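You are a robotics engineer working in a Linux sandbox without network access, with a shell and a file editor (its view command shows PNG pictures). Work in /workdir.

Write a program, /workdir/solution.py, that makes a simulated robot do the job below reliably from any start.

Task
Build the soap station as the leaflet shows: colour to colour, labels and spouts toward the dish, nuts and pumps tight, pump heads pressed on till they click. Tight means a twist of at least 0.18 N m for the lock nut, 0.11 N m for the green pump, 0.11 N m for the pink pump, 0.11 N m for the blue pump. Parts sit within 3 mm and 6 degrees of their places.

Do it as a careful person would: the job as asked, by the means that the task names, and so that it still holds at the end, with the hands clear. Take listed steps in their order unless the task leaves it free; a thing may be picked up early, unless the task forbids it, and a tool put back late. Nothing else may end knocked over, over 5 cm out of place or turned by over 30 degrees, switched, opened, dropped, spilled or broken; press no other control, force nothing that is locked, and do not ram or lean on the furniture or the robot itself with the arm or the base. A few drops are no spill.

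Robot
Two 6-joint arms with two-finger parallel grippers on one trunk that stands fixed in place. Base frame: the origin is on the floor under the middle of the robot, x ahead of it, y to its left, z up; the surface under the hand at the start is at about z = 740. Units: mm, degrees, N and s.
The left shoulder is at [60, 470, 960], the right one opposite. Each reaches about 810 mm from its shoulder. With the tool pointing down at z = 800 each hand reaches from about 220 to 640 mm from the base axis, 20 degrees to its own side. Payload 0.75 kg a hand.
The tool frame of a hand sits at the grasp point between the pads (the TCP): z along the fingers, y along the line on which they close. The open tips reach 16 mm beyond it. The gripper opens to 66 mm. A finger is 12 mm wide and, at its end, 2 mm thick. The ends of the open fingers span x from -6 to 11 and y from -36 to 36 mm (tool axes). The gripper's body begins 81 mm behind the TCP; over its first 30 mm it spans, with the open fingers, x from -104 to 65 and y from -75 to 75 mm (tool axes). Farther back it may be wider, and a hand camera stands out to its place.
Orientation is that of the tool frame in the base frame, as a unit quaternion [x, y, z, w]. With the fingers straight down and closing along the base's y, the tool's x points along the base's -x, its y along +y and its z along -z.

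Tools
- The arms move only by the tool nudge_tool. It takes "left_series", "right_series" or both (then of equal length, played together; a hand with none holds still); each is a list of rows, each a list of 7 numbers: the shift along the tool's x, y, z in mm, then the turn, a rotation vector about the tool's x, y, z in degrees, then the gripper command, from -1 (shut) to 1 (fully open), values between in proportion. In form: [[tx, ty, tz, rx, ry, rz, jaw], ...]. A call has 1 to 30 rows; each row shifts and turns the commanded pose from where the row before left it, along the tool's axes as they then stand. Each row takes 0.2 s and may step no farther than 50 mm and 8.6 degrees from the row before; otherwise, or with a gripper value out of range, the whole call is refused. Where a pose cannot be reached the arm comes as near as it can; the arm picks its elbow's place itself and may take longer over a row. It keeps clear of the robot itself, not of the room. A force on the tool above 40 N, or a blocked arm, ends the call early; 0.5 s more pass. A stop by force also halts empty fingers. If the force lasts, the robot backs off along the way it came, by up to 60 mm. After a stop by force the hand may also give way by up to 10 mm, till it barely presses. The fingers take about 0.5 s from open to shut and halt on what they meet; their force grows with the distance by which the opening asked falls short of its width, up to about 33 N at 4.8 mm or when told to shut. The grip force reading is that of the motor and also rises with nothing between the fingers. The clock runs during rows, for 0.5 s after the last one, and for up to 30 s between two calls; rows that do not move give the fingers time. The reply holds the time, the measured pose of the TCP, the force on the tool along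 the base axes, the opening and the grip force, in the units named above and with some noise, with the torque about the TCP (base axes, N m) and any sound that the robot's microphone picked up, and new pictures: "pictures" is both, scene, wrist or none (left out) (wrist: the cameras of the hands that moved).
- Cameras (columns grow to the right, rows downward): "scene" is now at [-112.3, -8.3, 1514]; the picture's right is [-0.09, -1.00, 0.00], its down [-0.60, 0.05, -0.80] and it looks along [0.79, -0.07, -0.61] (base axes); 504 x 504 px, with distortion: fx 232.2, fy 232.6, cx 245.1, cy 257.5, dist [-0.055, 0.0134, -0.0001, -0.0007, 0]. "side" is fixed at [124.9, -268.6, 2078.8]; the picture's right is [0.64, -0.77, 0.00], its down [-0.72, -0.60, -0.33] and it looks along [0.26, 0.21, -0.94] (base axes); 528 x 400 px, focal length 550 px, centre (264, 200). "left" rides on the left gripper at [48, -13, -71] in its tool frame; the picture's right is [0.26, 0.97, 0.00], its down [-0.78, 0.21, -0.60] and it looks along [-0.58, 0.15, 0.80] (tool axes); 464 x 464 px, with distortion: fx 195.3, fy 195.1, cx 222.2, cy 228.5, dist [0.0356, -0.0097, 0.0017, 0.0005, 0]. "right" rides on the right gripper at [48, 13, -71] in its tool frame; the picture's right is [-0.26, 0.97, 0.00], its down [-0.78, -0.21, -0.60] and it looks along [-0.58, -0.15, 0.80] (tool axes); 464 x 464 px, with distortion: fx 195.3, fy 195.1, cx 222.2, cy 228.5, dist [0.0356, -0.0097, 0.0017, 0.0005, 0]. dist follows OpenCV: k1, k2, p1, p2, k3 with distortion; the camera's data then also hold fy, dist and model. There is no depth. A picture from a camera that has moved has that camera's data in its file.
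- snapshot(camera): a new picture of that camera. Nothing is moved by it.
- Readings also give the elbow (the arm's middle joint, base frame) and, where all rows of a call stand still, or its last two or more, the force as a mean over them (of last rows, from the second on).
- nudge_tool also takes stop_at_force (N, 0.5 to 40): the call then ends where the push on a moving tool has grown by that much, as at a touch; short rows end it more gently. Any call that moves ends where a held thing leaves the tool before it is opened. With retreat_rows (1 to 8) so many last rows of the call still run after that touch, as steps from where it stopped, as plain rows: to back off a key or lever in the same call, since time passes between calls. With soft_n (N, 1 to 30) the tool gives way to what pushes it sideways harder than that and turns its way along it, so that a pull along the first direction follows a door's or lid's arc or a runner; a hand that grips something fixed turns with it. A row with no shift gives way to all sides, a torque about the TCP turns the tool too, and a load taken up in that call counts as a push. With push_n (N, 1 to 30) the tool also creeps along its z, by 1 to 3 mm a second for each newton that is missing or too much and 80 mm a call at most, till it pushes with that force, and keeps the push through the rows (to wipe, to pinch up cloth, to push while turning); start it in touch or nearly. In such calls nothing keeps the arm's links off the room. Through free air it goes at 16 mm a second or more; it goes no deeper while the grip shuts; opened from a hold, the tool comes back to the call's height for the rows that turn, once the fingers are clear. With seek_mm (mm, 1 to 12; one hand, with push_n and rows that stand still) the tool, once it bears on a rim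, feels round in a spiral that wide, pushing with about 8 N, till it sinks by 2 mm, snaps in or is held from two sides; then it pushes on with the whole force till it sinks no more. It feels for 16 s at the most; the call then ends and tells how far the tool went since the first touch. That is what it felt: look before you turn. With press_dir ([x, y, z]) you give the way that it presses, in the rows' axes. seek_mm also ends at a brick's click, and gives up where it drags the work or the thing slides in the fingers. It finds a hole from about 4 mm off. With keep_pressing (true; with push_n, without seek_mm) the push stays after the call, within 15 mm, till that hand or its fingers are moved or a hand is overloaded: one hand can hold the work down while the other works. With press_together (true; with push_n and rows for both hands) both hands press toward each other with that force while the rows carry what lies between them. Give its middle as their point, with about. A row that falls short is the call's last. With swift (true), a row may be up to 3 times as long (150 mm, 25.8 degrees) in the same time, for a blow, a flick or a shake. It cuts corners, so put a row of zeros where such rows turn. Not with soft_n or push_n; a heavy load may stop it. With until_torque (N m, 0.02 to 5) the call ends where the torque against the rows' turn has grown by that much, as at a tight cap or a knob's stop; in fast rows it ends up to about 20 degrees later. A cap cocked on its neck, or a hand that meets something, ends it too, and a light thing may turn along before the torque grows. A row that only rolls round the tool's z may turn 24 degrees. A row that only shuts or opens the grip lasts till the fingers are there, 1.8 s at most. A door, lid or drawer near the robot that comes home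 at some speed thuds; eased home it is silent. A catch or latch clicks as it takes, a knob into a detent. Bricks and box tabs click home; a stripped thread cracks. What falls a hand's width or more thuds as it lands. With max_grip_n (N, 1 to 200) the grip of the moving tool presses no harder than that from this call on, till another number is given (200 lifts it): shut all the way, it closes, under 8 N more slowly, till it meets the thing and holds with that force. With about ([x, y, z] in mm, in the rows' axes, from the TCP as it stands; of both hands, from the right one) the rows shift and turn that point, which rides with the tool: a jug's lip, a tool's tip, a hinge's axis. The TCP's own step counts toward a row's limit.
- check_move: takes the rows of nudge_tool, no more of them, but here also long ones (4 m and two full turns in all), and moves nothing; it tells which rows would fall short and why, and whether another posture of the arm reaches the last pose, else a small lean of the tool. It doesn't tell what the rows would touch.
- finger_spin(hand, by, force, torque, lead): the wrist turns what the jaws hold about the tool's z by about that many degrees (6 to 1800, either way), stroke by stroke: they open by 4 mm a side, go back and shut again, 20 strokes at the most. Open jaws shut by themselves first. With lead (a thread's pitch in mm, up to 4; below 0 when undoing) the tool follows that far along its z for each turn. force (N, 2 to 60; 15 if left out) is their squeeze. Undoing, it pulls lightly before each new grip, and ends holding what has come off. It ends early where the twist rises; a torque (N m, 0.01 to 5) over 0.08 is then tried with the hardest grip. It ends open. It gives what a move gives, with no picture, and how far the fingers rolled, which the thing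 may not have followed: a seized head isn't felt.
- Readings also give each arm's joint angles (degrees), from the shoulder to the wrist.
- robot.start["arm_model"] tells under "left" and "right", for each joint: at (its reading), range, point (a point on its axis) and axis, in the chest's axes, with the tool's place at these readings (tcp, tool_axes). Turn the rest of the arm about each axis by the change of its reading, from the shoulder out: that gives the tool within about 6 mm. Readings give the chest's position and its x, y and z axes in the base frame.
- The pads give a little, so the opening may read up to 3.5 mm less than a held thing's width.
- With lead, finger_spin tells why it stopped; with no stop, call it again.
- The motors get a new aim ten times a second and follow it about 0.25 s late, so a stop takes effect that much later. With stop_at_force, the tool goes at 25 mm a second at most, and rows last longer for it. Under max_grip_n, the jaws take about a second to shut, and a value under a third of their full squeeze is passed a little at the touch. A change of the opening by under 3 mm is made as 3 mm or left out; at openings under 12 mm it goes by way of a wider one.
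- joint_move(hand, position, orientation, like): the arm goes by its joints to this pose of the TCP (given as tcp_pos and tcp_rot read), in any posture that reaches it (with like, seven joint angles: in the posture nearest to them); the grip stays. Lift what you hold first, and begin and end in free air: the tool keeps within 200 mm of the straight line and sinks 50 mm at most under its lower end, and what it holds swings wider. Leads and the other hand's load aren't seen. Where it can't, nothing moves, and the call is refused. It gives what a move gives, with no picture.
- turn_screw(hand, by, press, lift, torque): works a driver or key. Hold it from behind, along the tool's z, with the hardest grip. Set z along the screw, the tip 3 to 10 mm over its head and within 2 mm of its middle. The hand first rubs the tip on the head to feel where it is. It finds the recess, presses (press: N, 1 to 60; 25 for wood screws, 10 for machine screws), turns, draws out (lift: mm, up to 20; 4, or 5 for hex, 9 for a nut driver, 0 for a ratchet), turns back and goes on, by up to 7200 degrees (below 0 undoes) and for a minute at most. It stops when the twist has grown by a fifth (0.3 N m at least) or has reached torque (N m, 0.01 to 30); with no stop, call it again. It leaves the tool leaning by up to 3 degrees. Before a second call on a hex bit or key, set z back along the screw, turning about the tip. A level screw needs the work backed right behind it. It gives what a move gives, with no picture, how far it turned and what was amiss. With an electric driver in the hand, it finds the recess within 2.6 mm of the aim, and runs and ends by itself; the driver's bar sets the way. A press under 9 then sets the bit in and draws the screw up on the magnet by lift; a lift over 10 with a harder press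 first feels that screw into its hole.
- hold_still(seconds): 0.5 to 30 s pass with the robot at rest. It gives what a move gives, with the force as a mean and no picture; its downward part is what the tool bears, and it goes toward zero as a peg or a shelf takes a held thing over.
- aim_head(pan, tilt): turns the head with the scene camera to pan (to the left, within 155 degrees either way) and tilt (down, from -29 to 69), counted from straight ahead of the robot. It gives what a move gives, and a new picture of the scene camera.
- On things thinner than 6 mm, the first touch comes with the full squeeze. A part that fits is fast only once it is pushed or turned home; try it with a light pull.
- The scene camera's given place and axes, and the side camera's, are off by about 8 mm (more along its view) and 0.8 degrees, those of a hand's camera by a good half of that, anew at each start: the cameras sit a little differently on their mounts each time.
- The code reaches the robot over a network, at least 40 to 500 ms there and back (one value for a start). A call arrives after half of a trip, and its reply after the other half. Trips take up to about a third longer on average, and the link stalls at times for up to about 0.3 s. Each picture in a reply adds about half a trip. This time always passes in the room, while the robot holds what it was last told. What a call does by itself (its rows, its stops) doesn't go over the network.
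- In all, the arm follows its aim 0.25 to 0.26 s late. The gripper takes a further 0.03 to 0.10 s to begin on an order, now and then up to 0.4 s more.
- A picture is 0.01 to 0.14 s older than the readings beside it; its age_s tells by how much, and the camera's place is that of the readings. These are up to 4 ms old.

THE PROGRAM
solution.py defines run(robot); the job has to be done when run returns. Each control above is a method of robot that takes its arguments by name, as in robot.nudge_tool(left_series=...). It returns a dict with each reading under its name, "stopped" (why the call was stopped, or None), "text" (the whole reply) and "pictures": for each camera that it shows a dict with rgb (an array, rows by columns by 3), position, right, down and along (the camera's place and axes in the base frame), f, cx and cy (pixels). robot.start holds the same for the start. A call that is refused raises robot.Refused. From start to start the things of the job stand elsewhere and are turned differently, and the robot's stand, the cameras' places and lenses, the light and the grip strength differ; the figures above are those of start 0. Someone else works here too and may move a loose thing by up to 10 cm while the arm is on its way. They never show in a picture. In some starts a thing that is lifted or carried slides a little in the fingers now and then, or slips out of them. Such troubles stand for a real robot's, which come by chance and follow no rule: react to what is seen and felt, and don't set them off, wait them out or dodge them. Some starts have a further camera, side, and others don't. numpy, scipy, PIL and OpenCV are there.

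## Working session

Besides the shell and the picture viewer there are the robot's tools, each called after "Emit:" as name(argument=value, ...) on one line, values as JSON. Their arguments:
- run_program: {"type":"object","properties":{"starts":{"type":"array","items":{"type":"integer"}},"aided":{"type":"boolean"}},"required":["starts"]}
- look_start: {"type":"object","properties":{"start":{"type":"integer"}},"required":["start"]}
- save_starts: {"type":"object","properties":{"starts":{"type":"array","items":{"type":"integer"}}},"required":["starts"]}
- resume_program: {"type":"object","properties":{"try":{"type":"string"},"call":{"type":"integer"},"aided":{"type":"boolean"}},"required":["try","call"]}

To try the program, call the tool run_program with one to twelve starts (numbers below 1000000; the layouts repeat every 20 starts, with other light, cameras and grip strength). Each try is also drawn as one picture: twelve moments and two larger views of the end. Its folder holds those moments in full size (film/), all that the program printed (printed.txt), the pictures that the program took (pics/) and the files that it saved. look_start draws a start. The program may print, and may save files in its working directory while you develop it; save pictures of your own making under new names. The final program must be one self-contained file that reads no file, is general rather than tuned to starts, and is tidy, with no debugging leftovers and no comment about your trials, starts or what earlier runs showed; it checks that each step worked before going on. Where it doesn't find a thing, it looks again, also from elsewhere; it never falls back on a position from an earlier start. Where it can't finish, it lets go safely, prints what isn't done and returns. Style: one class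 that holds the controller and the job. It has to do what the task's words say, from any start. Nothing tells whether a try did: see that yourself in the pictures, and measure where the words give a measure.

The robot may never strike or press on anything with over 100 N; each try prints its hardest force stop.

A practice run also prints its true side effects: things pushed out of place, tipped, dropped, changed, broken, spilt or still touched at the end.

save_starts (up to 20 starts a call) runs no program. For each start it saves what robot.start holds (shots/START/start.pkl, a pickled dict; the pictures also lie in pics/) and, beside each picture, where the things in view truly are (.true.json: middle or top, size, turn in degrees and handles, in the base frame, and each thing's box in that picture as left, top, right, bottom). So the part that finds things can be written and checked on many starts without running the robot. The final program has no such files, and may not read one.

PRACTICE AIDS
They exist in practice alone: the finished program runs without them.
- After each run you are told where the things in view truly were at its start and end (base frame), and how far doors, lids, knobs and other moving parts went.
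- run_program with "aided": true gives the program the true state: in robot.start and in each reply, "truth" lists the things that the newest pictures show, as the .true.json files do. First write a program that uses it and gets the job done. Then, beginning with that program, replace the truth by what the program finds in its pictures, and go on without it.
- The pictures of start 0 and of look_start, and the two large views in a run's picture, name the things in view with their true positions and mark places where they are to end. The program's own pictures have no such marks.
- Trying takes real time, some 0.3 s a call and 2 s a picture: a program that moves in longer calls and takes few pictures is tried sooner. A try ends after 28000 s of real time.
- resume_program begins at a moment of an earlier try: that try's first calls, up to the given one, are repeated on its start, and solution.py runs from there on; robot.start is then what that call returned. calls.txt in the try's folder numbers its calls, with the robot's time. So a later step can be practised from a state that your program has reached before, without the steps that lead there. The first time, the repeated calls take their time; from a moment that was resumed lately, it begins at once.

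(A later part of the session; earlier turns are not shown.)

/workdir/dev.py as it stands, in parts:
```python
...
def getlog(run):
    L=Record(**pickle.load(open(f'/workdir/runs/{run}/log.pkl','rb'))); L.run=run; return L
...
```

```bash
cd /workdir && cat src/c_things.py dev.py tr.py t34.py; ls runs | tail -30
```

```text
# ---------------------------------------------------------------- the gripper and the things of the job

TABLE, TRAY_FLOOR, TALLEST = 740.0, 744.0, 125.0
TIP = 16.0
COLOURS = ('green', 'pink', 'blue')
POCKETS, POSTS, ROW = (-57.0, 0.0, 57.0), (-106.0, 106.0), 35.0
BAR_TOP, STAND_HALF = 105.0, np.array([120.0, 65.0])
STAND_FEET = np.array([(x, y, 0.0) for x in (-105, 105) for y in (-50, 50)])


def finger_model(side):
    """One finger of the shut gripper, in the tool frame."""
    near, far, heel, root = np.array([(9.8, -0.8, 13.7), (-0.5, -0.8, 13.7), (20.75, 21, -39), (-23.85, 5.3, -55)]) * (1, side, 1)
    ridge, spine = near + np.outer((0.05, 0.7), heel - near), far + np.outer((0.04, 0.8), root - far)
    edges = [edge(*ridge, unit((1, 0, -1)), unit((0.4, 0, 1)), DARK, step=1.5),
             edge(*spine, X, -X - 0.3 * side * Y, DARK, step=1.5),
             edge(near - X, far + X, -Z, Z - side * Y, DARK, step=1.5)]
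    cuts = (((-0.5, 9.5), (-0.5, 2), TIP), ((-18.5, 20.5), (4, 21), -39))
    blade = [(x, side * y, z) for xs, ys, z in cuts for x in xs for y in ys]
    return shape(edges, [solid(blade), box((-24, 24), (side * 4, side * 26), (-81, -39))])


def stand_model():
    edges = [rectangle((-119.8, 119.8), (5.15, 64.85), 32, 1, BRIGHT, BRIGHT),
             edge((-119, -64.85, 18), (119, -64.85, 18), Z, -Y, BRIGHT, BRIGHT),
             rectangle((-76.25, 76.25), (-57.1, -10.8), 18, 1, FAINT, FAINT, hole=True)]
    edges += [rectangle((x - 22.95, x + 22.95), (ROW - 22.95, ROW + 22.95), 32, 1, BRIGHT, BRIGHT, hole=True)
              for x in POCKETS]
    solids = [box((-120, 120), (-65, 65), (4, 12)), box((-120, 120), (-65, -57), (4, 18)),
              box((-120, 120), (-11, 5), (4, 18)), box((-120, 120), (5, 12), (4, 32)), box((-120, 120), (58, 65), (4, 32))]
    for x in POSTS:
        s = np.sign(x)
        edges += [edge((s * 119.8, -64, 18), (s * 119.8, 4, 18), Z, s * X, BRIGHT, BRIGHT),
                  barrel(x, ROW, (36, 95), 6, EITHER), barrel(x, ROW, (101, 116), 3.75, EITHER)]
        solids += [box((s * 76.3, s * 120), (-65, 5), (4, 18)), box((s * 80, s * 120), (5, 65), (4, 32)),
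                   box((s * 23, s * 34), (5, 65), (4, 32)), cylinder(x, ROW, (32, 97), 6), cylinder(x, ROW, (97, 119), 3.75)]
    return shape(edges, solids, period=360)


def dish_model():
    length, width = (-75, 75), (-22, 22)
    return shape([rectangle(length, width, 15.8, 1, BRIGHT, BRIGHT, radius=0.9, corner=6)], [box(length, width, (0, 16))], period=180)


def grid_model():
    length, edges, solids = (-71, 71), [], [box((-71, 71), (-18, 18), (17, 20))]
    for s in (-1, 1):
        rail = sorted((s * 18, s * 15.6))
        edges += [edge((-70, s * 18, z), (70, s * 18, z), face * Z, s * Y, DARK, FAINT, step=4) for z, face in ((20, 1), (0, -1))]
        edges += [corners(length, rail, (1, 16), DARK, step=1), edge((s * 71, -18, 20), (s * 71, 18, 20), Z, s * X, EITHER, step=1.5)]
        edges += [edge((s * x, -12, 20), (s * x, 12, 20), Z, s * X, NONE, FAINT, step=8) for x in np.linspace(-67.45, 71, 18)]
        solids.append(box(length, rail, (0, 20)))
    return shape(edges, solids, period=180)


def bar_model():
    length, width = (-118.9, 118.9), (-18.9, 18.9)
    holes = [(x, 12.1) for x in POCKETS] + [(x, 4.75) for x in POSTS]
    return shape([rectangle(length, width, 7.9, 1, WOOD, BRIGHT), rectangle(length, width, 0, -1, WOOD)]
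                 + [ring(np.array([x, 0, 7.9]), radius, 1, WOOD, BRIGHT, hole=True) for x, radius in holes],
                 [box(length, width, (0, 8))], period=180)


def supports_model():
    """The blocks under the bar, in its frame."""
    return shape([np.zeros((0, 21))], [box((s * 62, s * 88), (-25, 25), (-12, -2)) for s in (-1, 1)], period=180)


def nut_model():
    return shape([ring(Z * 18.6, 12.3, 1, EITHER, rounding=2, step=1.5), ring(ORIGIN, 12.3, -1, EITHER, step=1.5),
                  ring(Z * 18.6, 10.7, 1, NONE, BRIGHT, step=2), barrel(0, 0, (2, 16), 12.3, EITHER, step=1.5)],
                 [cylinder(0, 0, (0, 18.6), 12.3)], period=0)


def bottle_model(colour):
    hue, side = HUE[colour], (-21.85, 21.85)
    return shape([corners(side, side, (5, 78), hue, 3.5), rectangle(side, side, 83.05, 1, hue, radius=3.5, corner=5),
                  rectangle(side, side, 0, -1, hue, radius=3.5, corner=5), barrel(0, 0, (92, 110), 11.05, hue),
                  ring(Z * 112.3, 11.05, 1, hue, rounding=1), ring(Z * 112.3, 7.5, 1, BRIGHT, BRIGHT, hole=True, step=2)],
                 [box((-21.5, 21.5), (-21.5, 21.5), (0, 83)), cylinder(0, 0, (83, 112), 11)], period=360)


def pump_model(colour):
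    hue = HUE[colour]
    return shape([ring(Z * 18.4, 15.05, 1, hue, rounding=1.5, step=1.5), ring(ORIGIN, 15.05, -1, hue, step=1.5),
                  barrel(0, 0, (1, 16), 15.05, hue, 1.5), barrel(0, 0, (20, 27), 7.5, EITHER, 1.5),
                  ring(Z * 27.15, 7.5, 1, EITHER), barrel(0, 0, (29, 36), 3.75, EITHER, 1.5),
                  ring(Z * 38.2, 3.75, 1, EITHER, rounding=1), barrel(0, 0, (-68, -2), 2.5, EITHER, 4)],
                 [cylinder(0, 0, (0, 18.4), 15), cylinder(0, 0, (18, 27), 7.5), cylinder(0, 0, (27, 38), 3.75),
                  cylinder(0, 0, (-70, 0), 2.5)], period=0)


def head_model(colour):
    hue, levels = HUE[colour], ((1, 15.6), (-1, 14))
    spout = [edge((s, -52, z), (s, -13, z), face * Z, s * X, hue, radius=2, step=1.5) for s in (-1, 1) for face, z in levels]
    spout += [edge((-2, -52, z), (2, -52, z), face * Z, -Y, hue, radius=2, step=1.5) for face, z in levels]
    return shape([ring(Z * 17.5, 11.4, 1, hue, rounding=1.5, step=1.5), ring(ORIGIN, 11.4, -1, hue, step=1.5),
                  barrel(0, 0, (1, 15), 11.4, hue, 1.5), *spout],
                 [cylinder(0, 0, (0, 17.5), 11.4), box((-3, 3), (-54, -10), (12, 17.5))], period=360)


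def tray_model(rack):
    edges = [rectangle((-134.2, 134.2), (-114, 114), 14.3, 1, EITHER, radius=2, corner=12, step=5)]
    solids = [box((s * 129, s * 134), (-114, 114), (0, 14.5)) for s in (-1, 1)]
    solids += [box((-134, 134), (s * 109, s * 114), (0, 14.5)) for s in (-1, 1)]
    if rack:
        across, along = (-54.4, -18.4), (-97, 97)
        edges += [rectangle(across, along, 78, 1, EITHER, EITHER), rectangle(across, along, 64, -1, EITHER, corner=10)]
        solids += [box(across, along, (64, 78))] + [box(across, (s * 89, s * 97), (4, 64)) for s in (-1, 1)]
    return shape(edges, solids, period=360 if rack else 180)


def leaflet_model():
    up, face = np.array([(0.445, 0, 0.896), (-0.896, 0, 0.445)])
    a, b, c, d = outline = np.array([-210 * Y, 210 * Y, 210 * Y + 297 * up, -210 * Y + 297 * up])
    sides = ((a, b, -up), (b, (b + c) / 2, Y), (a, (a + d) / 2, -Y))
    return shape([edge(start, end, face, 0.1 * out - face, BRIGHT, step=8) for start, end, out in sides],
                 [solid([*outline, *outline + X])], period=360)


@functools.cache
def model_of(name):
    first, *rest = name.split()
    if first in COLOURS:
        return {'bottle': bottle_model, 'pump': pump_model, 'head': head_model}[rest[0]](first)
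    if rest == ['tray']:
        return tray_model(first == 'bottle')
    return {'stand': stand_model, 'dish': dish_model, 'grid': grid_model, 'bar': bar_model, 'nut': nut_model,
            'leaflet': leaflet_model, 'supports': supports_model}[first]()
import glob
open('/tmp/all.py','w').write('\n'.join(open(_f).read() for _f in sorted(glob.glob('/workdir/src/[a-z]_*.py')))); exec(compile(open('/tmp/all.py').read(),'/tmp/all.py','exec'))
import pickle, json, time
from tools import load, truth, save, sheet, zoom, pic
np.set_printoptions(precision=2,suppress=True,linewidth=200)
SH={'left':np.array([60,470,960.]),'right':np.array([60,-470,960.])}
def tcp(r,h): return frame(Rotation.from_quat(r[h+'_tcp_rot']).as_matrix(),r[h+'_tcp_pos'])
def draw(view,items,k=3,crop=True,behind=(),size=None):
    S=[project_edges(view,m,p,behind) for m,p in items]; S=[s for s in S if s is not None]
    im=cv2.resize(view.rgb.clip(0,255).astype('uint8'),None,fx=k,fy=k,interpolation=cv2.INTER_CUBIC)
    for s in S:
        o,pl=find_edges(view,s,2)
        for (u,v),a,b in zip(s.uv,o,pl):
            cv2.circle(im,(int((u+.5)*k),int((v+.5)*k)),1,(0,255,255) if b>.2 and abs(a)<1 else (255,0,0),-1)
    if crop and S:
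        uv=np.vstack([s.uv for s in S]); c=(uv.min(0)+uv.max(0))/2; r=(uv.max(0)-uv.min(0)).max()/2+12
        im=cv2.getRectSubPix(im,(int(2*r*k),int(2*r*k)),tuple(float(x) for x in (c*k).round()))
    if size: im=cv2.resize(im,(size,size),interpolation=cv2.INTER_AREA if im.shape[0]>size else cv2.INTER_CUBIC)
    return im
def darkmask(view):
    m=(blurred(view,1).max(2)<62).astype('uint8'); m=cv2.morphologyEx(m,cv2.MORPH_OPEN,np.ones((7,7)))
    view.covered=cv2.dilate(m,np.ones((9,9))).astype('float32')
from scipy.optimize import least_squares
from scipy.spatial import cKDTree
import inspect
def refine_dims(fn,names,obs,rounds=3,fixed={},bias=True):
    """obs: list of [view,pose,cov,behind]; poses are refitted (prior: the given pose), dims updated"""
    g={k:p.default for k,p in inspect.signature(fn).parameters.items()}; g.update(fixed)
    for it in range(rounds):
        M=fn(**g); Ms=[fn(**{**g,k:g[k]+.002}) for k in names]
        n=len(names)+1; H=np.eye(n)*.05; b=np.zeros(n); rms=[]
        if not bias: H[-1,-1]=1e9
        for v,T,cov,beh in obs:
            f=fit_pose(v,M,T,cov,beh,search=False); s=project_edges(v,M,f.pose,beh)
            if s is None: continue
            o,pl=find_edges(v,s,2.5); w=2*s.weight*pl/(1+(o/.9)**2)**2
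            A=np.einsum('ni,nij->nj',s.normal,s.motion); B=[]
            for m in Ms:
                P=visible_edges(m,inv(f.pose)[:3,3])[0]; d,i=cKDTree(P).query(s.points)
                B.append(np.where(d<.02,np.einsum('nj,nj->n',A[:,:3],P[i]-s.points)/.002,0))
            B=np.array(B+[(s.cue[:,3]==0)*np.sign(s.cue[:,:3].sum(1).round(3))]).T
            Pi=inv(cov+1e-8*np.eye(6)); away=untwist(inv(T)@f.pose)
            Haa=inv((A.T*w)@A+Pi); Hab=(A.T*w)@B
            H+=(B.T*w)@B-Hab.T@Haa@Hab; b+=B.T@(w*o)-Hab.T@Haa@(A.T@(w*o)-Pi@away); rms.append(np.sqrt((w*o*o).sum()/w.sum()))
        d=np.linalg.solve(H,b); sd=np.sqrt(np.diag(inv(H)))
        for k,x in zip(names,d): g[k]+=x
        print(' '.join('%s=%.2f(%.2f)'%(k,g[k],e) for k,e in zip(names,sd)),'bias %.2f'%d[-1],'rms %.2f'%np.mean(rms))
    return g
def getlog(run):
    L=Record(**pickle.load(open(f'/workdir/runs/{run}/log.pkl','rb'))); L.run=run; return L
def picture(L,call,cam):
    p=dict(L.calls[call-1][2]['pictures'][cam]); k=sum(1 for c in L.calls[call:] if isinstance(c[2],dict) and cam in c[2]['pictures']); f=sorted(glob.glob(f'/workdir/runs/{L.run}/pics/*_{cam}.png'))[-1-k]
    p['rgb']=cv2.imread(f)[...,::-1]; assert p['rgb'].sum()==p['sum'],f
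    return p
def fitview(L,f):
    v=make_view(picture(L,f['call'],f['arm'])); v.arm=Record(width=f['width'],mount=f['mount']); SoapStation.cover(None,v); v.pose=f['cam']; return v
def others(f,name):
    return [(model_of(n),inv(f['cam'])@p) for n,p in f['world'].items() if n!=name]
def show(run,calls,name='a',cols=3,k=1.4,only=None):
    L=getlog(run); ims=[]
    for c in calls:
        F=[f for f in L.fits if f['call']==c]
        if not F:
            cam=list(L.calls[c-1][2]['pictures'])[0]; ims.append(cv2.resize(picture(L,c,cam)['rgb'].copy(),(int(464*k),)*2)); continue
        v=fitview(L,F[-1]); im=cv2.resize(v.rgb.clip(0,255).astype('uint8'),None,fx=k,fy=k,interpolation=cv2.INTER_CUBIC)
        for f in {f['name']:f for f in F}.values():
            if f['name']=='fingers' or only is not None and f['name'] not in only: continue
            s=project_edges(v,model_of(f['name']),f['pose'],others(f,f['name']))
            if s is None: continue
            o,pl=find_edges(v,s,2)
            for (u,w),a,b in zip(s.uv,o,pl): cv2.circle(im,(int((u+.5)*k),int((w+.5)*k)),1 if k>1.3 else 0,((0,255,255) if f['good'] else (255,255,0)) if b>.2 and abs(a)<1 else (255,0,0),-1)
        cv2.drawContours(im,cv2.findContours(cv2.resize((v.covered>.5).astype('uint8'),im.shape[:2]),0,1)[0],-1,(160,120,0),1)
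        ims.append(im)
    sheet(name,ims,cols,1,True,calls)

exec(compile(open('/workdir/dev_tail.py').read(),'dev_tail.py','exec'))
def offline(run,cls=None):
    L=getlog(run); job=(cls or Dev)(Record(start=L.start)); return L,job
def views_of(L,job,first=0,last=9999):
    for i,(n,a,r) in enumerate(L.calls):
        if not isinstance(r,dict) or not first<=i+1<=last or 'time_s' not in r: continue
        job.read(r)
        for arm in job.arms:
            if arm.name in r['pictures']:
                v=make_view(picture(L,i+1,arm.name)); v.arm=arm; v.q=arm.q; v.call=i+1; v.width=arm.width; job.cover(v)
                job.renew(job.jitter,(.2,.2,.2,.08,.08,.08)); job.loosen(arm.slot[:6],.015); yield v
def closeups(run,items,cols=4,size=330,name='a'):
    """items: (call, thing)"""
    L=getlog(run); ims=[]
    for c,n in items:
        f=[f for f in L.fits if f['call']==c and f['name']==n][-1]; v=fitview(L,f)
        ims.append(draw(v,[(model_of(n),f['pose'])],3,True,others(f,n),size))
    sheet(name,ims,cols,1,True,[c for c,n in items])
import sys,re
run=sys.argv[1]; a=int(sys.argv[2]) if len(sys.argv)>2 else 0; b=int(sys.argv[3]) if len(sys.argv)>3 else 99999; mode=sys.argv[4] if len(sys.argv)>4 else ''
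out=[]
for l in open(f'/workdir/runs/{run}/trace.txt'):
    w=l.split()
    if not w: continue
    if not w[0].isdigit(): out.append(l.rstrip()[:160]); continue
    if not a<=int(w[0])<=b or 'stops so far' in l: continue
    t=' '.join(w[2:]); t=re.sub(r'-?\d+\.\d*(e-?\d+)?',lambda m:('%.2f'%float(m[0]) if 'share' in t[:m.start()][-7:] or 'torque' in t or 'twist' in t else '%.1f'%float(m[0])).replace('.0 ',' '),t); t=re.sub(r'-?0\.0\b','0',t).replace('[ ','[').replace(' ]',']'); t=re.sub(r'\.0\b','',t)
    if w[2]=='fit' and (' ok ' in t and 'f' not in mode or 'fingers' in t): continue
    if w[2] in('locate','label') and int(w[0])<30: continue
    if 's' in mode and w[2] not in ('TROUBLE','STOPPED','truth','relay','drag','plan','twist','confirm','REFUSED','cpu','locate'): continue
    if w[2]=='sunk' and 'v' not in mode: out[-1]+=' >'+t[5:].strip('[]').split()[2]; continue
    if w[2]=='lag' and 'v' not in mode: out[-1]+=' '+t[4:]; continue
    if w[2]=='roll' and 'v' not in mode: out[-1]+=' %s:%s'%(w[3].split('.')[0],w[5][:4]); continue
    out.append(w[0]+' '+t[:150])
print('\n'.join(out))
from dev import *
import sys
def state(run,call,cls=Dev):
    L=getlog(run); job=cls.__new__(cls); job.robot=None; job.restore(L.states[call]); return job
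def culprit(job,arm,tool,width,thing):
    out=[]
    for n,t in job.things.items():
        if t is thing: continue
        P=place(job.pose_of(t),t.model.skin); fr=[arm.base@l for l in links(ORIGIN,job.joints_for(arm,tool)+arm.offset)]
        for part,B in (('fingers',hand_at(tool,width+8)[:2]),('palm',hand_at(tool,width+8)[2:]),('forearm',[(FOREARM_BODY,fr[3])]),('way',[b for z in (15,40,70) for b in hand_at(withdrawn(tool,z),width+8)])):
            g=gap_to(P,B,6)
            if g<5: out.append('%s-%s %.1f'%(part,n,g))
    return out
def explain(job,step,top=8):
    T=job.things; d=T[step.name]; out=[]
    for arm in job.arms:
        for g in d.kind.grips:
            for yaw in range(0,360,d.model.period or 45):
                goal=T['stand'].pose@step.seat@turn(Z,yaw)
                c=job.awkwardness(arm,(d.pose@g.pose)[None],d.kind.lift)[0],job.awkwardness(arm,(goal@g.pose)[None],job.headroom(d))[0]
                if sum(c)<12: out.append((sum(c)+g.cost,arm,g,goal,c))
    for c,arm,g,goal,cs in sorted(out,key=lambda o:o[0])[:top]: print(arm.name,g.tilt,g.pose[:2,3].round(),np.round(cs,1),culprit(job,arm,d.pose@g.pose,g.width,d),culprit(job,arm,goal@g.pose,g.width,d))
if __name__=='__main__':
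    job=state('025_start122',60); job.things['stand'].pose=upright(407.1,80.6,740,88.1); explain(job,job.pending()[0])
    job=state('025_start128',56); job.things['stand'].pose=upright(488.4,78.9,740,-90.5); explain(job,job.pending()[0])
    job=state('025_start128',434); job.things['stand'].pose=upright(506,77.5,740,90); explain(job,job.pending()[0])
014_start14
015_start14
016_start14
017_start14
018_start14
019_start14
020_start14
021_start14
022_start14
023_start14
024_start101
024_start102
024_start103
024_start106
024_start108
024_start110
024_start111
024_start113
024_start116
024_start119
025_start121
025_start122
025_start128
025_start134
026_start140
026_start144
026_start148
026_start150
026_start153
026_start157
```

```bash
cd /workdir && python tr.py 026_start157 30 9999 | cut -c1-170 | head -330
```

```text
37 gripped stand 11.5 of 11.1 [-3.1 -0.7 -1.5 0.3 -0.4 -0.1]
38 lifted -0.2
41 carried 4.6 [10.6 16.3 4.6 1.1 0.2 1.6] 11.5
47 dragged [526.4 -29.4 739.9 0 0.1 0.9]
47 plan dish 2.2 right 20
56 gripped dish 42.9 of 44 [0.9 -0.6 2.1 0.6 0.1 -0.3]
63 hover [0.3 0.3 11.6 0.3 1 -0.3] >9.2 >4.5 >4.1 >3.2 >3.2
69 nudge_tool {'the right tool went since the first touch': [1, 0.8, -4.5]}
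70 sought [3 1.1 -0.9 -1.8 -0.7 -1.5]
71 down [1.1 2.1 -0.6 -1.9 -0.4 -2]
73 left [-0.1 0.3 -0.2 -1.1 -1.1 0.5]
73 ===== put dish
73 truth drip dish [0 -33 12 0]
76 review dish 3 [-0.3 0.7 0.3 0.1 -0.8 0.3]
76 ===== put dish
76 truth drip dish [0 -33 12 0]
76 plan grid 3 right 20
83 gripped grid 34.9 of 36 [0.7 0.7 0 -0.6 -0.5 0]
87 hover [-0.4 0.7 15.1 -0.3 0.3 0] >11.3 >5.4 >0.8
91 down [1.2 1.8 0.8 0.1 -0.1 0.2]
93 left [0.4 1.8 1.4 -0.3 0.3 0]
93 ===== put grid
93 truth drip grid [1 -32 16 0]
96 review grid 3 [0.8 1.5 0.9 -0.5 0.2 0]
96 ===== put grid
96 truth drip grid [1 -32 16 0]
96 drag left 30 11.1 28 True [525.8 -26.8 739.9 0.1 0.1 -0.1] [446.1 81.2 740 0 0 90]
106 gripped stand 11.5 of 11.1 [-0.5 0.3 0.5 -0.1 0 -0.1]
107 lifted -0.9
109 carried 11.4 [-3.2 3.3 11.4 0.5 0.3 -0.5] 12.5
114 dragged [446.7 76.5 740 0 0 90]
114 plan green bottle 0.9 left 20
125 gripped green bottle 20.2 of 22 [0 0.5 3.2 -0.2 0 -0.1]
133 hover [-0.1 -0.1 27.8 0.2 0.2 -0.1] >24.1 >20.7 >17.2 >15 >14 >12.3 >11.4 >10.9
142 down [-0.6 0.4 0.1 -0.1 0.6 -0.6]
144 left [-0.8 0.9 0.3 0.7 0.1 0.1]
144 ===== put green bottle
144 truth green pump bottle [-57 35 12 1]
144 plan pink bottle 0.5 left 0
153 gripped pink bottle 20.2 of 22 [-0.1 -1.7 1.7 0 0.1 0.4]
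162 hover [-1 -0.1 22.3 0 0.1 0.2] >18.6 >15.7 >11.9 >7.7
167 down [0.4 0.5 -1.6 -0.1 -0.1 -0.4]
169 left [-0.1 0.8 -1.3 0.6 0.1 -0.2]
169 ===== put pink bottle
169 truth pink pump bottle [1 35 12 0]
169 plan blue bottle 0.5 left 0
177 gripped blue bottle 20.5 of 22 [0.8 -0.4 0.1 0 0.1 0.1]
186 hover [0.1 -0.6 23.8 -0.2 -0.1 0.3] >21.1 >16.4 >14 >11.4 >8.2
192 down [-0.1 0 -0.6 -0.7 0.5 -0.1]
194 left [-0.1 -0.9 -0.8 -0.4 0.1 0.5]
194 ===== put blue bottle
194 truth blue pump bottle [58 35 12 0]
197 review green bottle 3 [-0.5 0.8 -0.1 0.2 0.2 0.8]
197 review pink bottle 3 [0.1 0.4 -0.2 0.4 0.2 -0.2]
197 review blue bottle 3 [0.4 -1.1 0 -0.4 0 -0.2]
197 ===== put blue bottle
197 truth blue pump bottle [58 35 12 0]
197 plan bar 3.8 right 30
206 gripped bar 36.8 of 37.8 [1.9 -0.9 -0.4 0 0.2 -0.1]
212 hover [0.1 -0.8 30.9 -0.1 0.4 0] >25 >18.9 >14.8
216 down [1.1 -0.3 0.9 -0.3 0 0.2]
218 left [1.2 0.2 0.9 -0.2 0.1 0.1]
218 ===== put bar
218 truth lock bar [1 35 97 0]
222 review bar 3 [1.1 0.3 0.8 -0.1 0 0]
222 ===== put bar
222 truth lock bar [1 35 97 0]
222 plan nut 1 1.7 right 20
231 gripped nut 1 23.7 of 24.6 [-1.2 -0.2 0.3 -0.1 -0.3 0.1]
232 fit nut 1 SLID share 0.89 n 43 off 1.3 [0.5 1.7 3.5 1.4 -0.8 0.3]
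236 hover [0.3 0.1 16.5 -0.3 -0.1 -0.4] >12.7 >8.9
239 down [-0.1 -0.3 8.9 0.8 -0.2 0.1]
241 left [0 -0.2 9 0.2 -0.2 0]
241 ===== put nut 1
241 truth lock nut [-106 35 113 -116]
241 truth lock nut [-300 -151 4 -180]
241 plan nut 2 6.4 right 50
250 gripped nut 2 24 of 24.6 [0.3 -0.8 0.2 0.2 0.3 -0.1]
256 hover [0.3 -0.5 18.4 -0.4 0.4 0.1] >15.6 >14.5 >14.2 >13.7
261 STOPPED nudge_tool stopped in row 2 (right hand): it sank and bears again, or is held from two sides; the commanded pose is now the measured one
261 nudge_tool {'the right tool went since the first touch': [0.2, 1.5, -4.9]}
262 sought [3.2 -0.9 10 0.2 -1.6 -0.1]
263 down [2.8 -0.7 9.6 0 -1.6 0.1]
265 left [0.6 0 10.4 -0.1 0 0]
265 ===== put nut 2
265 truth lock nut [-106.3 34.3 113 -116]
265 truth lock nut [105.9 34.7 113 -86]
266 fit nut 1 BAD share 0.49 n 37 off 1.4 [0 0.5 -0.3 -0.2 0 0]
274 stroke 0 right left [-0.1 -0.1 8.9] [0.8 -0.4 0.4 0 0.4 0.2] 23 144:0.14 -143:-0.1
280 stroke 1 right left [-0.1 -0.1 7.9] [0.6 -0.3 -0.6 -0.6 0.3 -0.1] 23.7 143:0.13 -143:-0.1
286 stroke 2 right left [-0.2 -0.1 7] [0.8 0 0.7 -0.9 0.6 -0.1] 23.4 144:0.13 -144:-0.0
293 stroke 3 right left [-0.2 -0.1 5.9] [1.4 -0.5 0.1 -1.1 0.8 -0.2] 23.4 144:0.16 -143:-0.1
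301 stroke 4 right left [-0.3 -0.1 4.8] [0.9 -0.4 0.5 0.1 0.6 0.2] 23.7 144:0.11 -144:-0.1
306 stroke 5 right left [-0.3 -0.1 4.5] [0.2 -0.2 -1.2 -0.1 0.3 0.1] 23 143:0.12 -144:-0.1
311 stroke 6 right left [-0.3 -0.1 3] [0.3 -0.2 -2 -0.3 0.1 0.2] 23.7 -70:0.16 4:0.11 79:0.13 145:0.12 -144:-0.0
317 fit stand SLID share 1.00 n 131 off 1.5 [1.2 5.9 -0.4 0.1 0 3]
321 stroke 7 right left [-0.2 -0.1 1.8] [0.4 -0.3 -0.4 -0.2 -0.1 -0.3] 23.7 -71:0.15 3:0.35
324 STOPPED nudge_tool stopped in row 8 (right hand): the held thing left the tool; the commanded pose is now the measured one 79:-0.0
325 twist nut 1 0.00 -144:-0.1
333 stroke 8 right left [-0.2 -0.1 1.5] [2.1 -0.3 -2.1 0.5 0.7 0] 23.4
334 STOPPED nudge_tool stopped in row 8 (right hand): the held thing left the tool; the commanded pose is now the measured one -77:-0.0
335 twist nut 1 0.00 -144:-0.0
341 stroke 9 right left [-0.1 -0.1 1.5] [0.9 -0.5 -1.5 0.6 0.6 -0.1] 23.7
342 STOPPED nudge_tool stopped in row 3 (right hand): the torque grew by the amount asked; the commanded pose is now the measured one -137:-0.4 -136:0.32 -133:0.41 -130:0
346 twist nut 1 0.29
348 ===== screw nut 1
348 truth lock nut [-106.2 33.3 105 -127]
348 truth lock nut [105.8 35.7 113 -86]
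350 fit nut 2 SLID share 0.63 n 47 off 1.7 [-0.3 0.4 -4.5 -0.1 -0.1 0]
357 stroke 0 left left [0.6 0.1 6.7] [-0.1 -0.5 -0.3 0 0.1 -0.1] 23.4 144:0.11 -144:-0.1
362 stroke 1 left left [0.6 0 6.7] [0.5 -0.3 -0.4 -0.4 0.3 -0.3] 23.7 144:0.16 -144:-0.0
367 stroke 2 left left [0.6 0 4.9] [0.7 -0.6 -1.3 -0.8 0.2 -0.3] 23.4 144:0.10 -143:-0.0
372 stroke 3 left left [0.6 0 4.1] [-0.6 0.1 -1.7 -1.2 -0.2 -0.2] 23.7 144:0.13 -144:-0.0
379 stroke 4 left left [0.7 0 2.8] [0.1 0.3 -0.7 -0.1 0.1 0.1] 23.7 144:0.14 -144:-0.1
386 stroke 5 left left [0.7 0 1.8] [0.2 0 -1.3 0.2 -0.2 0.1] 23 144:0.14 -144:-0.1
393 stroke 6 left left [0.7 0 0.7] [-0.6 -0.1 -0.5 0.1 -0.1 0] 23.7 -70:0.10 5:0.08 80:0.10 144:0.17 -144:-0.0
399 fit stand SLID share 0.78 n 88 off 1.4 [1.8 -4.7 0.3 -0.2 0 2.6]
401 fit nut 2 BAD share 0.47 n 39 off 0.4 [0 -0.1 -0.6 0 0 0]
402 stroke 7 left left [0.7 -0.1 0.6] [0.1 0.4 0.4 0.2 -0.1 -0.2] 23.7 -70:0.11 4:0.16
405 STOPPED nudge_tool stopped in row 7 (left hand): the torque grew by the amount asked; the commanded pose is now the measured one 61:-0.3 62:0.41 65:0.44 68:0.49
409 twist nut 2 0.35
411 ===== screw nut 2
411 truth lock nut [-105.8 35.7 105 -128]
411 truth lock nut [106.3 35.3 105 -152]
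413 fit nut 1 BAD share 0.71 n 2 off 0.1 [0 0 0 0 0 0]
414 fit nut 1 SLID share 0.72 n 36 off 1.3 [0.2 0 -3.8 0 0 0]
414 review nut 1 2 [0 -0.1 -2.8 -0.3 0.1 0.6]
414 review nut 2 3 [0.6 -0.2 0.5 0.4 -0.3 -0.2]
414 ===== screw nut 2
414 truth lock nut [-105.8 35.7 105 -128]
414 truth lock nut [106.3 35.3 105 -152]
414 plan green pump 1 left 10
423 gripped green pump 28.2 of 30 [1.2 0.3 0.4 -0.2 0.3 0.1]
430 fit green bottle BAD share 0.89 n 10 off 0.3 [0 -0.1 0 0 0 0.1]
431 fit green bottle BAD share 0.96 n 11 off 0.3 [0 -0.1 0 0 0 0.1]
431 hover [-0.6 0.9 16.5 0.2 0 0] >12.9 >8.2
434 down [-1.3 -0.2 6.2 0.2 0.2 -0.1]
436 left [-0.8 0.6 7.3 -0.2 -0.1 0]
436 ===== put green pump
436 truth green pump [-55.8 36 115 135]
442 stroke 0 left left [-0.7 0.6 6.7] [-0.6 0.4 2.5 -0.1 -0.3 0] 28.2
443 STOPPED nudge_tool stopped in row 11 (left hand): the torque grew by the amount asked; the commanded pose is now the measured one 57:-0.0 60:0.13 63:0.10 66:0.13 69:0
453 twist green pump 0.01 -144:-0.0
461 stroke 1 left left [-0.5 0.6 3.8] [-1.5 0.4 1.4 -0.2 -0.6 -0.3] 28.8 144:0.11 -143:-0.0
467 stroke 2 left left [-0.4 0.7 1.1] [0.4 0.4 -2.1 0.2 0 -0.1] 28.5 -62:0.12 12:0.13
470 STOPPED nudge_tool stopped in row 7 (left hand): the torque grew by the amount asked; the commanded pose is now the measured one 63:-0.1 65:0.20 67:0.49 70:0.71
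474 twist green pump 0.39
476 ===== screw green pump
476 truth green pump [-56.6 35 109 134]
476 plan pink pump 0.8 left 0
486 gripped pink pump 28.8 of 30 [1.7 1.3 -1.4 -0.3 0.5 0]
491 fit pink bottle SLID share 0.92 n 36 off 1.3 [-0.1 -1.5 0.7 -1.1 0.3 2]
493 fit pink bottle BAD share 0.83 n 11 off 0.2 [0 0.1 -0.2 0.1 0 0.3]
494 fit pink bottle BAD share 0.96 n 13 off 0.3 [0 0.1 -0.2 0.1 0 0.2]
495 fit pink bottle BAD share 0.91 n 12 off 0.2 [0.1 0.1 -0.2 0.1 0 0.2]
495 hover [-1.3 1.8 16.8 0 0 -0.1] >13.9 >10.7 >7.6
499 down [0.7 1.1 6.4 -0.2 -0.7 -0.1]
501 left [-0.1 1.1 7.8 -0.2 0 0]
501 ===== put pink pump
501 truth pink pump [0.4 34 115 164]
509 stroke 0 left left [0.5 1.4 5.6] [-0.1 -0.7 -1.2 -0.3 -0.4 0] 28.2 144:0.10 -144:-0.0
517 stroke 1 left left [0.3 1.5 3.3] [0.8 -0.1 -1.5 0.5 0.2 -0.1] 28.2 140:0.10 -144:-0.1
525 stroke 2 left left [0.3 1.5 1.2] [-0.9 0.7 1.2 -0.7 -0.3 0.2] 28.8 -70:0.12 4:0.38
528 STOPPED nudge_tool stopped in row 4 (left hand): the torque grew by the amount asked; the commanded pose is now the measured one 19:-0.2 21:0.14 24:0.29 27:0.31 30:0.
533 twist pink pump 0.26
535 ===== screw pink pump
535 truth pink pump [-0.6 35 109 164]
535 plan blue pump 0.8 left 0
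543 gripped blue pump 28.2 of 30 [-0.5 0.1 -0.5 -0.1 -0.1 -0.1]
550 fit blue bottle BAD share 0.88 n 7 off 0.4 [0 0 0 0.2 0.1 0]
551 fit blue bottle BAD share 0.91 n 7 off 0.3 [0 0 0 0.2 0.1 0]
552 fit blue bottle BAD share 0.76 n 6 off 0.3 [0 0 0 0.1 0.1 0]
552 hover [-0.4 0.7 17 0.1 -0.4 0] >13.8 >10.8 >6.8
556 down [0.2 0.3 6.6 -0.1 -0.9 -0.1]
558 left [0.2 0.7 6.1 -0.1 -0.2 0]
558 ===== put blue pump
558 truth blue pump [57.4 35 115 149]
564 fit bar BAD share 0.47 n 33 off 0.7 [0.1 0.1 0 0 0 0]
569 stroke 0 left left [0 0.8 6.2] [0.1 0.6 0.9 -0.1 0.2 0] 28.2 143:0.05 -144:-0.0
575 fit bar BAD share 0.45 n 33 off 0.8 [0 0.2 0 0 0 0]
576 stroke 1 left left [-0.1 0.9 3.7] [0.2 -0.5 -0.5 -0.4 -0.3 -0.1] 28.8 141:0.12 -144:-0.0
580 fit bar BAD share 0.50 n 37 off 0.9 [0 0.2 0.2 0 0.1 -0.1]
581 fit bar BAD share 0.49 n 34 off 0.5 [0 0.1 0 0 0 0]
582 stroke 2 left left [-0.1 0.9 1] [-0.7 0 0.5 -0.7 -0.5 0.2] 28.2 -69:0.10
584 STOPPED nudge_tool stopped in row 8 (left hand): the torque grew by the amount asked; the commanded pose is now the measured one -1:-0.1 1:0.28 3:0.49
587 twist blue pump 0.21
589 ===== screw blue pump
589 truth blue pump [56.4 34 109 148]
592 review green pump 3 [-0.3 0.7 0.6 0.3 0.4 0.1]
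592 review pink pump 3 [0.3 1.2 0.7 0.6 0.3 0]
592 review blue pump 3 [0 0.8 0.5 0.4 0.5 -0.1]
592 ===== screw blue pump
592 truth blue pump [56.4 34 109 148]
592 plan green head 3 left -10
600 gripped green head 21.8 of 22.8 [0.7 0.6 -0.2 0.4 0.3 -1.1]
603 fit green pump SLID share 0.67 n 21 off 1.8 [0.5 -0.7 3.3 0 -0.1 0]
603 fit green head SLID share 0.68 n 51 off 2.4 [-0.5 1.1 1.9 3.4 2.3 4.3]
605 hover [-0.4 -0.4 15.8 -1 -0.3 0.5] >11.1 >8.4 >6.5
609 down [0.6 -0.1 6.2 -1.1 -0.2 0]
611 left [0.7 -0.7 6 -1.2 -0.4 0.2]
611 ===== put green head
611 truth green pump head [-57 36.5 140 2]
614 fit green head BAD share 0.24 n 7 off 0.3 [0.1 0 0 0 -0.1 0]
615 fit green head BAD share 0.23 n 7 off 0.3 [-0.1 0 0 0 0.1 0]
617 press 4 [-55.8 36.2 158.7] [1.6, -2.3, 10]
618 press 8 [-55.6 36.5 158.7] [-2.1, 3.5, 11.4]
619 press 12 [-55.4 36.7 158.6] [-4.4, 6.3, 15.3]
620 press 16 [-55.8 36.9 158.5] [0.5, 0.3, 20.3]
621 press 20 [-55.9 37 158.4] [5.9, -8.1, 26.5]
622 press 24 [-55.6 37.2 158.2] [7.9, -11.6, 29.5]
623 press 28 [-55.2 37.6 158] [3.4, -4.7, 30]
624 press 32 [-55.2 37.7 157.9] [7.1, -8.2, 35.6]
625 STOPPED nudge_tool stopped in row 3 (left hand): the force on the tool passed its limit at 40 N (the readings are from after the stop); the commanded 
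625 press 36 [-54 37.6 156] [3.7, -4.8, 0.3]
627 fit green head SLID share 0.74 n 70 off 1.5 [1.1 0 -3.6 0 0.4 -1.3]
627 TROUBLE the green head does not click
633 confirm green head [1.5 -1 2.4 -3.1 0.7 -0.4]
633 ===== press green head
633 truth green pump head [-55.9 36.5 136 -1]
636 fit green head BAD share 0.22 n 6 off 0.1 [0 0 0 0 -0.1 0]
637 fit green head BAD share 0.23 n 7 off 0.6 [-0.1 0.2 0.1 0 0 0]
639 press 4 [-54.7 35 155.9] [-5.7, 7.5, 8]
640 press 8 [-55.1 34.9 155.8] [1.9, -1.3, 14.2]
641 press 12 [-54.8 35.1 155.7] [-2.1, 4.3, 15.7]
642 nudge_tool {'heard': 'snap'}
642 press 16 [-54.9 35.5 155.2] [4.5, -4.7, 22.4]
644 fit green head BAD share 0.30 n 16 off 0.3 [0.1 0 0.1 0 -0.1 0]
644 ===== press green head
644 truth green pump head [-55.9 36.5 135 -1]
644 plan pink head 0.7 left -10
655 gripped pink head 21.8 of 22.8 [0.2 -0.7 0.6 0 0.1 -0.2]
657 fit pink pump BAD share 0.37 n 12 off 0.2 [0 0 0 0 0 0]
659 hover [0.4 -0.3 12.2 -0.1 0.1 -0.1] >8.8 >7 >6.7
663 down [0.4 -0.7 5.1 -0.3 0.2 0.1]
665 left [0.7 -0.7 5.4 -0.1 0 0.1]
665 ===== put pink head
665 truth pink pump head [-0.2 35.5 141 0]
668 fit pink head BAD share 0.03 n 0 off 0 [0 0 0 0 0 0]
670 fit pink head BAD share 0.08 n 2 off 0.1 [0 0 0 0 0 0]
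671 fit pink head BAD share 0.08 n 2 off 0.1 [0 0 0 0 0 0]
672 fit pink head BAD share 0.17 n 5 off 0.1 [0 0 0 0 0 0]
674 press 4 [-2.3 34.7 159.1] [4.8, -4.9, 10.1]
675 press 8 [-1.7 35.6 157.9] [-1.2, 1.9, 11.3]
676 nudge_tool {'heard': 'snap'}
676 press 12 [-1.4 35.2 154.7] [-0.2, 1.2, 13.2]
678 fit pink head BAD share 0.48 n 22 off 0.3 [0 0.1 0.1 0 0 0]
678 ===== press pink head
678 truth pink pump head [0.1 35.5 135 -1]
678 plan blue head 1.6 left 20
684 fit blue head BAD share 0.46 n 30 off 0.9 [0 0.1 0.5 0 0 0]
686 gripped blue head 22.1 of 22.8 [-0.3 -0.5 0.5 0.5 0 -0.1]
691 hover [-0.3 -1 13.8 0 0 -0.3] >10.4 >8.6 >7.7 >7.5 >7.1
697 down [0 -1.4 5.8 -0.7 0.4 0.4]
699 left [0.2 -0.9 6 -0.7 0.4 -0.5]
699 ===== put blue head
699 truth blue pump head [56.9 34.4 141 -3]
702 fit blue head BAD share 0.11 n 2 off 0.3 [-0.1 0.1 0.1 0 0.1 0]
703 fit blue head BAD share 0.21 n 5 off 0.5 [-0.1 0.1 0.1 0 0.1 0]
705 press 4 [56.2 33.6 159.6] [-1, -0.4, 10]
706 press 8 [56.6 33.8 159] [-0.3, -0.3, 12.8]
707 press 12 [57 34 158.3] [-1.1, 1.2, 15]
708 nudge_tool {'heard': 'snap'}
708 press 16 [57.4 34.7 154.7] [1.2, -1.3, 16.6]
710 fit blue head BAD share 0.45 n 18 off 0.4 [0.1 0 -0.2 0 0 0]
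710 ===== press blue head
710 truth blue pump head [56.9 35.4 136 -3]
712 fit green head SLID share 0.71 n 70 off 1.6 [-0.8 0.6 4 1.3 0.5 1.3]
713 review green head 3 [0.8 -0.6 1.9 -1.9 1.4 1.1]
713 review pink head 3 [0.6 -0.4 1.1 -1.1 -0.4 -0.6]
713 review blue head 3 [0.1 -0.6 0.3 0 0.5 -2.1]
713 ===== press blue head
713 truth blue pump head [56.9 35.4 136 -3]
718 cpu 84
```

```bash
cd /workdir && python tr.py 026_start148 28 9999 | grep -v "fit " | cut -c1-150 | head -120
```

```text
37 gripped stand 11.5 of 11.1 [0.9 0.2 -0.5 0.3 -0.5 0]
38 lifted -0.3
41 STOPPED nudge_tool stopped in row 5 (left hand): the held thing left the tool; the commanded pose is now the measured one
41 TROUBLE the left arm was stopped: stopped in row 5 (left hand): the held thing left the tool; the commanded pose is now the measured one
49 locate stand share 0.94 n 1840 [512 102.3 740.1 0 -0.1 55.2]
55 locate dish share 0.96 n 368 [522.9 -93.5 746.4 0.4 -0.4 0.5]
55 ===== put dish
55 truth drip dish [-154.8 -120.6 4 -55]
55 drag left 20 59.7 26 True [512 102.3 740 0 0 55.2] [542.5 18.4 740 0 0 0]
63 gripped stand 59.8 of 59.7 [-0.6 0.7 -0.5 0.2 -0.2 0]
64 lifted 1.6
66 carried 3.4 [2 13.2 3.4 1.2 0.8 0.8] 60
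71 dragged [542.6 23.5 740.1 0 0 0.6]
71 plan dish 4.6 right 40
79 gripped dish 42.8 of 44 [-0.1 -0.6 -0.2 -0.2 -0.3 0.4]
87 hover [-0.3 -0.6 7.4 0.1 -0.2 0.2] >7.2 >7 >6.4
91 nudge_tool {'the right tool went since the first touch': [-2.7, -2.3, -1.4]}
92 sought [0.5 -2.3 -0.4 1.9 -6.1 -2.4]
93 down [-1.1 -4.1 0.1 2.4 -5.8 -3.3]
95 left [-1.1 -4.1 0.1 2.4 -5.8 -3.3]
98 confirm dish [-0.6 -0.8 2.4 3.5 -1 0.2]
98 ===== put dish
98 truth drip dish [-0.4 -34 12 0]
98 plan dish 4.4 right 40
105 gripped dish 42.8 of 44 [0.1 -0.6 0.6 -0.1 0.5 0]
112 hover [-0.3 -1.4 8.7 -0.8 0.6 -0.1] >5.9 >4.7 >3.4 >2.1 >1.9 >1.8 >1.1
120 down [1 0.3 0.8 -0.1 0.4 0.1]
122 left [1 0.3 -0.2 0.2 0 -0.1]
122 ===== put dish
122 truth drip dish [0.6 -34 12 0]
126 review dish 3 [0.2 -0.8 2.1 -4.8 -0.4 0.1]
126 ===== put dish
126 truth drip dish [0.6 -34 12 0]
126 stuck grid
126 ===== put grid
126 truth drip grid [-11.8 -185.2 4 1]
126 drag left 20 59.7 35 True [537.8 15.7 740.1 0 0.1 -0.8] [487.6 81.4 740 0 0 -90]
134 gripped stand 59.8 of 59.7 [0.3 -0.1 -1 0.1 -0.2 0.2]
135 lifted 1.4
138 carried 3.1 [-12.7 8.9 3.1 0.7 0.6 0.6] 60
143 dragged [493.3 87.7 740.2 0 0 -89.3]
143 relay grid 30.4 right 10 [534.4 -142.8 744 0 0 -7.6]
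152 gripped grid 34.8 of 36 [0.6 -0.2 2.1 0.3 0.6 0]
160 ===== put grid
160 truth drip grid [231 39 4 81]
160 stuck grid
160 ===== put grid
160 truth drip grid [231 39 4 81]
160 drag left 20 59.7 34 True [493.3 87.6 740.2 0 0 -89.3] [542.5 18.4 740 0 0 0]
169 gripped stand 59.8 of 59.7 [-0.5 1.1 1.8 -0.1 -0.2 0.3]
170 lifted 0.6
172 STOPPED nudge_tool stopped in row 27 (left hand): the held thing left the tool; the commanded pose is now the measured one
172 TROUBLE the left arm was stopped: stopped in row 27 (left hand): the held thing left the tool; the commanded pose is now the measured one
180 locate stand share 0.89 n 1900 [484.6 79.8 740.1 0 0 -8.3]
186 locate grid share 0.89 n 614 [533.6 -142.7 744 0.3 0 171.6]
186 ===== put grid
186 truth drip grid [81.5 -213.9 4 0]
186 drag left 20 59.7 10 True [484.6 79.8 740 0 0 -8.3] [542.5 18.4 740 0 0 0]
196 gripped stand 59.8 of 59.7 [-0.7 0.3 0.1 -0.1 -0.5 -0.2]
197 lifted 0.5
199 carried 0.6 [-4.2 4.1 0.6 0.6 0.7 -0.1] 59.8
204 dragged [541.9 18.6 740.1 0 0 -0.3]
204 relay grid 30.3 right 10 [535.1 -165.1 744 0 0 -160.4]
215 gripped grid 34.8 of 36 [-2.6 -0.2 -1.6 -0.1 -0.5 0.2]
223 ===== put grid
223 truth drip grid [-4.8 -185.1 4 20]
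223 stuck grid
223 ===== put grid
223 truth drip grid [-4.8 -185.1 4 20]
223 drag left 20 59.7 35 True [541.9 18.7 740.1 0 0 -0.3] [487.6 81.4 740 0 0 -90]
231 gripped stand 59.8 of 59.7 [-0.5 -0.1 -1 0.3 -0.5 0]
232 lifted 0.6
234 STOPPED nudge_tool stopped in row 3 (left hand): the force on the tool passed its limit at 40 N (the readings are from after the stop); the comman
234 TROUBLE the left arm was stopped: stopped in row 3 (left hand): the force on the tool passed its limit at 40 N (the readings are from after the st
246 locate grid share 0.84 n 558 [534.5 -166.6 743.2 0.2 0.4 19.6]
246 ===== put grid
246 truth drip grid [-2 -192 4 19]
246 drag left 20 59.7 34 True [535.6 26.1 740.2 -0.1 0 0.1] [487.6 81.4 740 0 0 -90]
257 gripped stand 59.8 of 59.7 [-0.7 0.5 0 0.1 0.3 0.2]
258 lifted 1.1
261 carried 4.9 [-15.5 8.8 4.9 0.3 1.2 0.5] 59.8
266 dragged [492 84.7 740.1 0 0 -89.6]
266 relay grid 30.2 right 10 [543.3 -130.9 744 0 0 32]
276 gripped grid 34.8 of 36 [-1.1 -0.3 0.9 0.1 -0.3 0.2]
284 ===== put grid
284 truth drip grid [216 51 4 122]
289 cpu 79
```

```bash
cd /workdir && cat jt.py; cat > q1.py <<'E'
from dev import *
L=getlog('026_start148')
for c in (37,38,39,40,41,169,170,171,172,231,232,233,234,258,259,260,261):
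    n,a,r=L.calls[c-1]
    print(c,len(a['left_series']),r['time_s'],r['left_tcp_pos'],np.round(r['left_joint angles'],0)[[0,1,3,4,5,6]] if 0 else '',r['left_force'],r['left_ft_torque'],r['left_grip_width'],r['left_grip_force'],[v for k,v in r.items() if 'joint' in k and 'left' in k],r.get('heard',''))
E
python q1.py; ls runs/026_start148; sed -n 1,40p runs/026_start148/printed.txt
```

```text
from dev import *
import sys
def joints(run,hyp=1):
    L=getlog(run); out=[]; cmd={h:tcp(L.start,h) for h in SH}; q={h:inverse(SH[h],cmd[h]) for h in SH}
    for h in SH:
        if hyp: cmd[h]=forward(SH[h],q[h]-sag(q[h]))
        if hyp==2: cmd[h][:3,:3]=np.diag([-1,1,-1])
    for i,(n,a,r) in enumerate(L.calls):
        if not isinstance(r,dict) or n!='nudge_tool': continue
        for h in SH:
            if h+'_series' not in a: continue
            a0=inverse(SH[h],cmd[h])
            for row in a[h+'_series']: cmd[h]=cmd[h]@twist(np.array(row[:6]))
            q1=inverse(SH[h],tcp(r,h)); a1=inverse(SH[h],cmd[h])
            out.append(Record(call=i+1,h=h,q=q1,dq=q1-q[h],da=a1-a0,gap=a1-q1,stopped=r['stopped'],rows=len(a[h+'_series']),opts=[k for k in a if k not in('pictures',h+'_series')],f=r[h+'_force'])); q[h]=q1
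            if r['stopped'] or 'seek_mm' in a: cmd[h]=tcp(r,h)
    return out
if __name__=='__main__':
    for o in joints(sys.argv[1]):
        if int(sys.argv[2])<=o.call<=int(sys.argv[3]): print(o.call,o.h[0],'da',o.da.round(2),'dq',o.dq.round(2),'gap',o.gap.round(2),np.round(o.f))
    print(o.q)
37 2 134.4 [550.0, 103.2, 774.0]  [-10.8, 12.0, 3.8] [-0.19, 0.2, -0.28] 11.5 33.2 [[45.4, 63.8, 0.0, 43.3, -29.4, 68.3, 87.8], [260.0, -80.0]] 
38 6 136.3 [546.8, 104.4, 774.6]  [18.1, -16.5, -14.2] [-0.34, -0.41, -0.06] 11.5 33.1 [[45.4, 63.7, 0.0, 43.2, -28.7, 69.3, 87.2], [260.0, -80.0]] 
39 5 138.2 [544.4, 106.1, 775.9]  [20.2, -19.7, -15.4] [-0.32, -0.31, -0.1] 11.5 32.7 [[45.4, 63.0, 0.0, 44.3, -28.5, 69.3, 87.1], [260.0, -80.0]] 
40 30 145.0 [494.8, 143.1, 787.8]  [-5.5, 6.6, -4.2] [0.04, -0.08, 0.57] 13.0 32.6 [[37.4, 36.2, 0.0, 97.5, -5.2, 15.8, 7.8], [180.0, -170.0]] 
41 23 147.1 [509.8, 135.3, 800.9]  [0.5, -1.3, -0.4] [-0.02, 0.02, 0.01] 0.0 26.0 [[33.5, 37.1, 0.0, 93.0, 25.9, 20.6, -41.7], [130.0, -220.0]] 
169 2 483.8 [532.0, 85.4, 782.6]  [9.7, -6.1, -1.2] [-0.3, 0.1, -0.14] 59.8 32.5 [[33.5, 56.0, 0.0, 55.6, 21.0, 56.6, -66.1], [110.0, -240.0]] 
170 6 485.8 [530.0, 86.9, 782.8]  [21.4, -14.0, -9.9] [-0.18, -0.57, 0.1] 59.8 32.5 [[33.6, 55.8, 0.0, 55.8, 20.4, 57.1, -65.9], [110.0, -240.0]] 
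171 5 487.5 [527.1, 88.7, 783.1]  [9.1, -6.4, -10.7] [-0.27, -0.53, 0.12] 59.8 32.9 [[33.6, 55.6, 0.0, 55.9, 20.3, 58.0, -66.0], [110.0, -240.0]] 
172 30 493.9 [506.2, 100.7, 801.0]  [3.0, -2.3, 0.3] [0.08, 0.11, -0.04] 0.0 18.0 [[43.6, 45.4, 0.0, 72.5, -16.3, 46.3, 52.6], [220.0, -120.0]] 
231 2 658.8 [539.1, 45.3, 777.3]  [-7.1, 6.3, 1.8] [-0.06, -0.34, 0.05] 59.8 33.5 [[45.3, 63.8, 0.0, 40.5, -13.9, 60.8, 48.9], [220.0, -120.0]] 
232 6 660.7 [537.2, 46.9, 778.2]  [5.9, -5.7, -14.0] [-0.21, -0.26, 0.11] 59.8 32.7 [[45.2, 63.6, 0.0, 40.4, -13.3, 61.8, 48.6], [220.0, -120.0]] 
233 5 662.5 [536.1, 48.3, 778.8]  [10.2, -9.8, -14.3] [-0.25, 0.03, 0.07] 59.8 33.0 [[45.2, 63.4, 0.0, 40.6, -13.4, 62.3, 48.7], [220.0, -120.0]] 
234 30 663.7 [532.5, 53.4, 778.6]  [-18.2, 19.0, 3.1] [-0.48, -0.23, -0.32] 60.0 33.3 [[45.2, 61.7, 0.0, 44.2, -13.8, 60.8, 49.1], [220.0, -120.0]] 
258 6 724.2 [529.9, 54.1, 779.3]  [14.0, -14.1, -9.3] [-0.2, -0.18, 0.14] 59.8 33.3 [[45.4, 59.5, 0.0, 48.7, -14.7, 57.2, 50.7], [220.0, -120.0]] 
259 4 725.8 [527.8, 55.7, 779.8]  [5.2, -5.8, -9.6] [-0.16, -0.11, 0.12] 59.8 33.3 [[45.4, 59.4, 0.0, 48.7, -14.5, 58.1, 50.5], [220.0, -120.0]] 
260 30 732.5 [537.5, 98.9, 784.3]  [-17.1, 10.7, -5.2] [-0.04, -0.37, 0.21] 60.0 32.7 [[32.7, 53.7, 0.0, 59.7, 19.9, 53.2, -60.2], [110.0, -230.0]] 
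261 5 734.3 [536.1, 93.2, 785.8]  [22.5, -10.1, -13.6] [0.08, 0.1, -0.32] 59.8 33.3 [[32.9, 55.4, 0.0, 56.0, 20.1, 56.9, -66.6], [110.0, -240.0]] 
calls.txt
film
film.png
log.pkl
pics
printed.txt
solution.py
trace.txt
Stopped: the grid was tried too often
Not done: put grid, put green bottle, put pink bottle, put blue bottle, put bar, put nut 1, put nut 2, screw nut 1, screw nut 2, put green pump, screw green pump, put pink pump, screw pink pump, put blue pump, screw blue pump, put green head, press green head, put pink head, press pink head, put blue head, press blue head.
```

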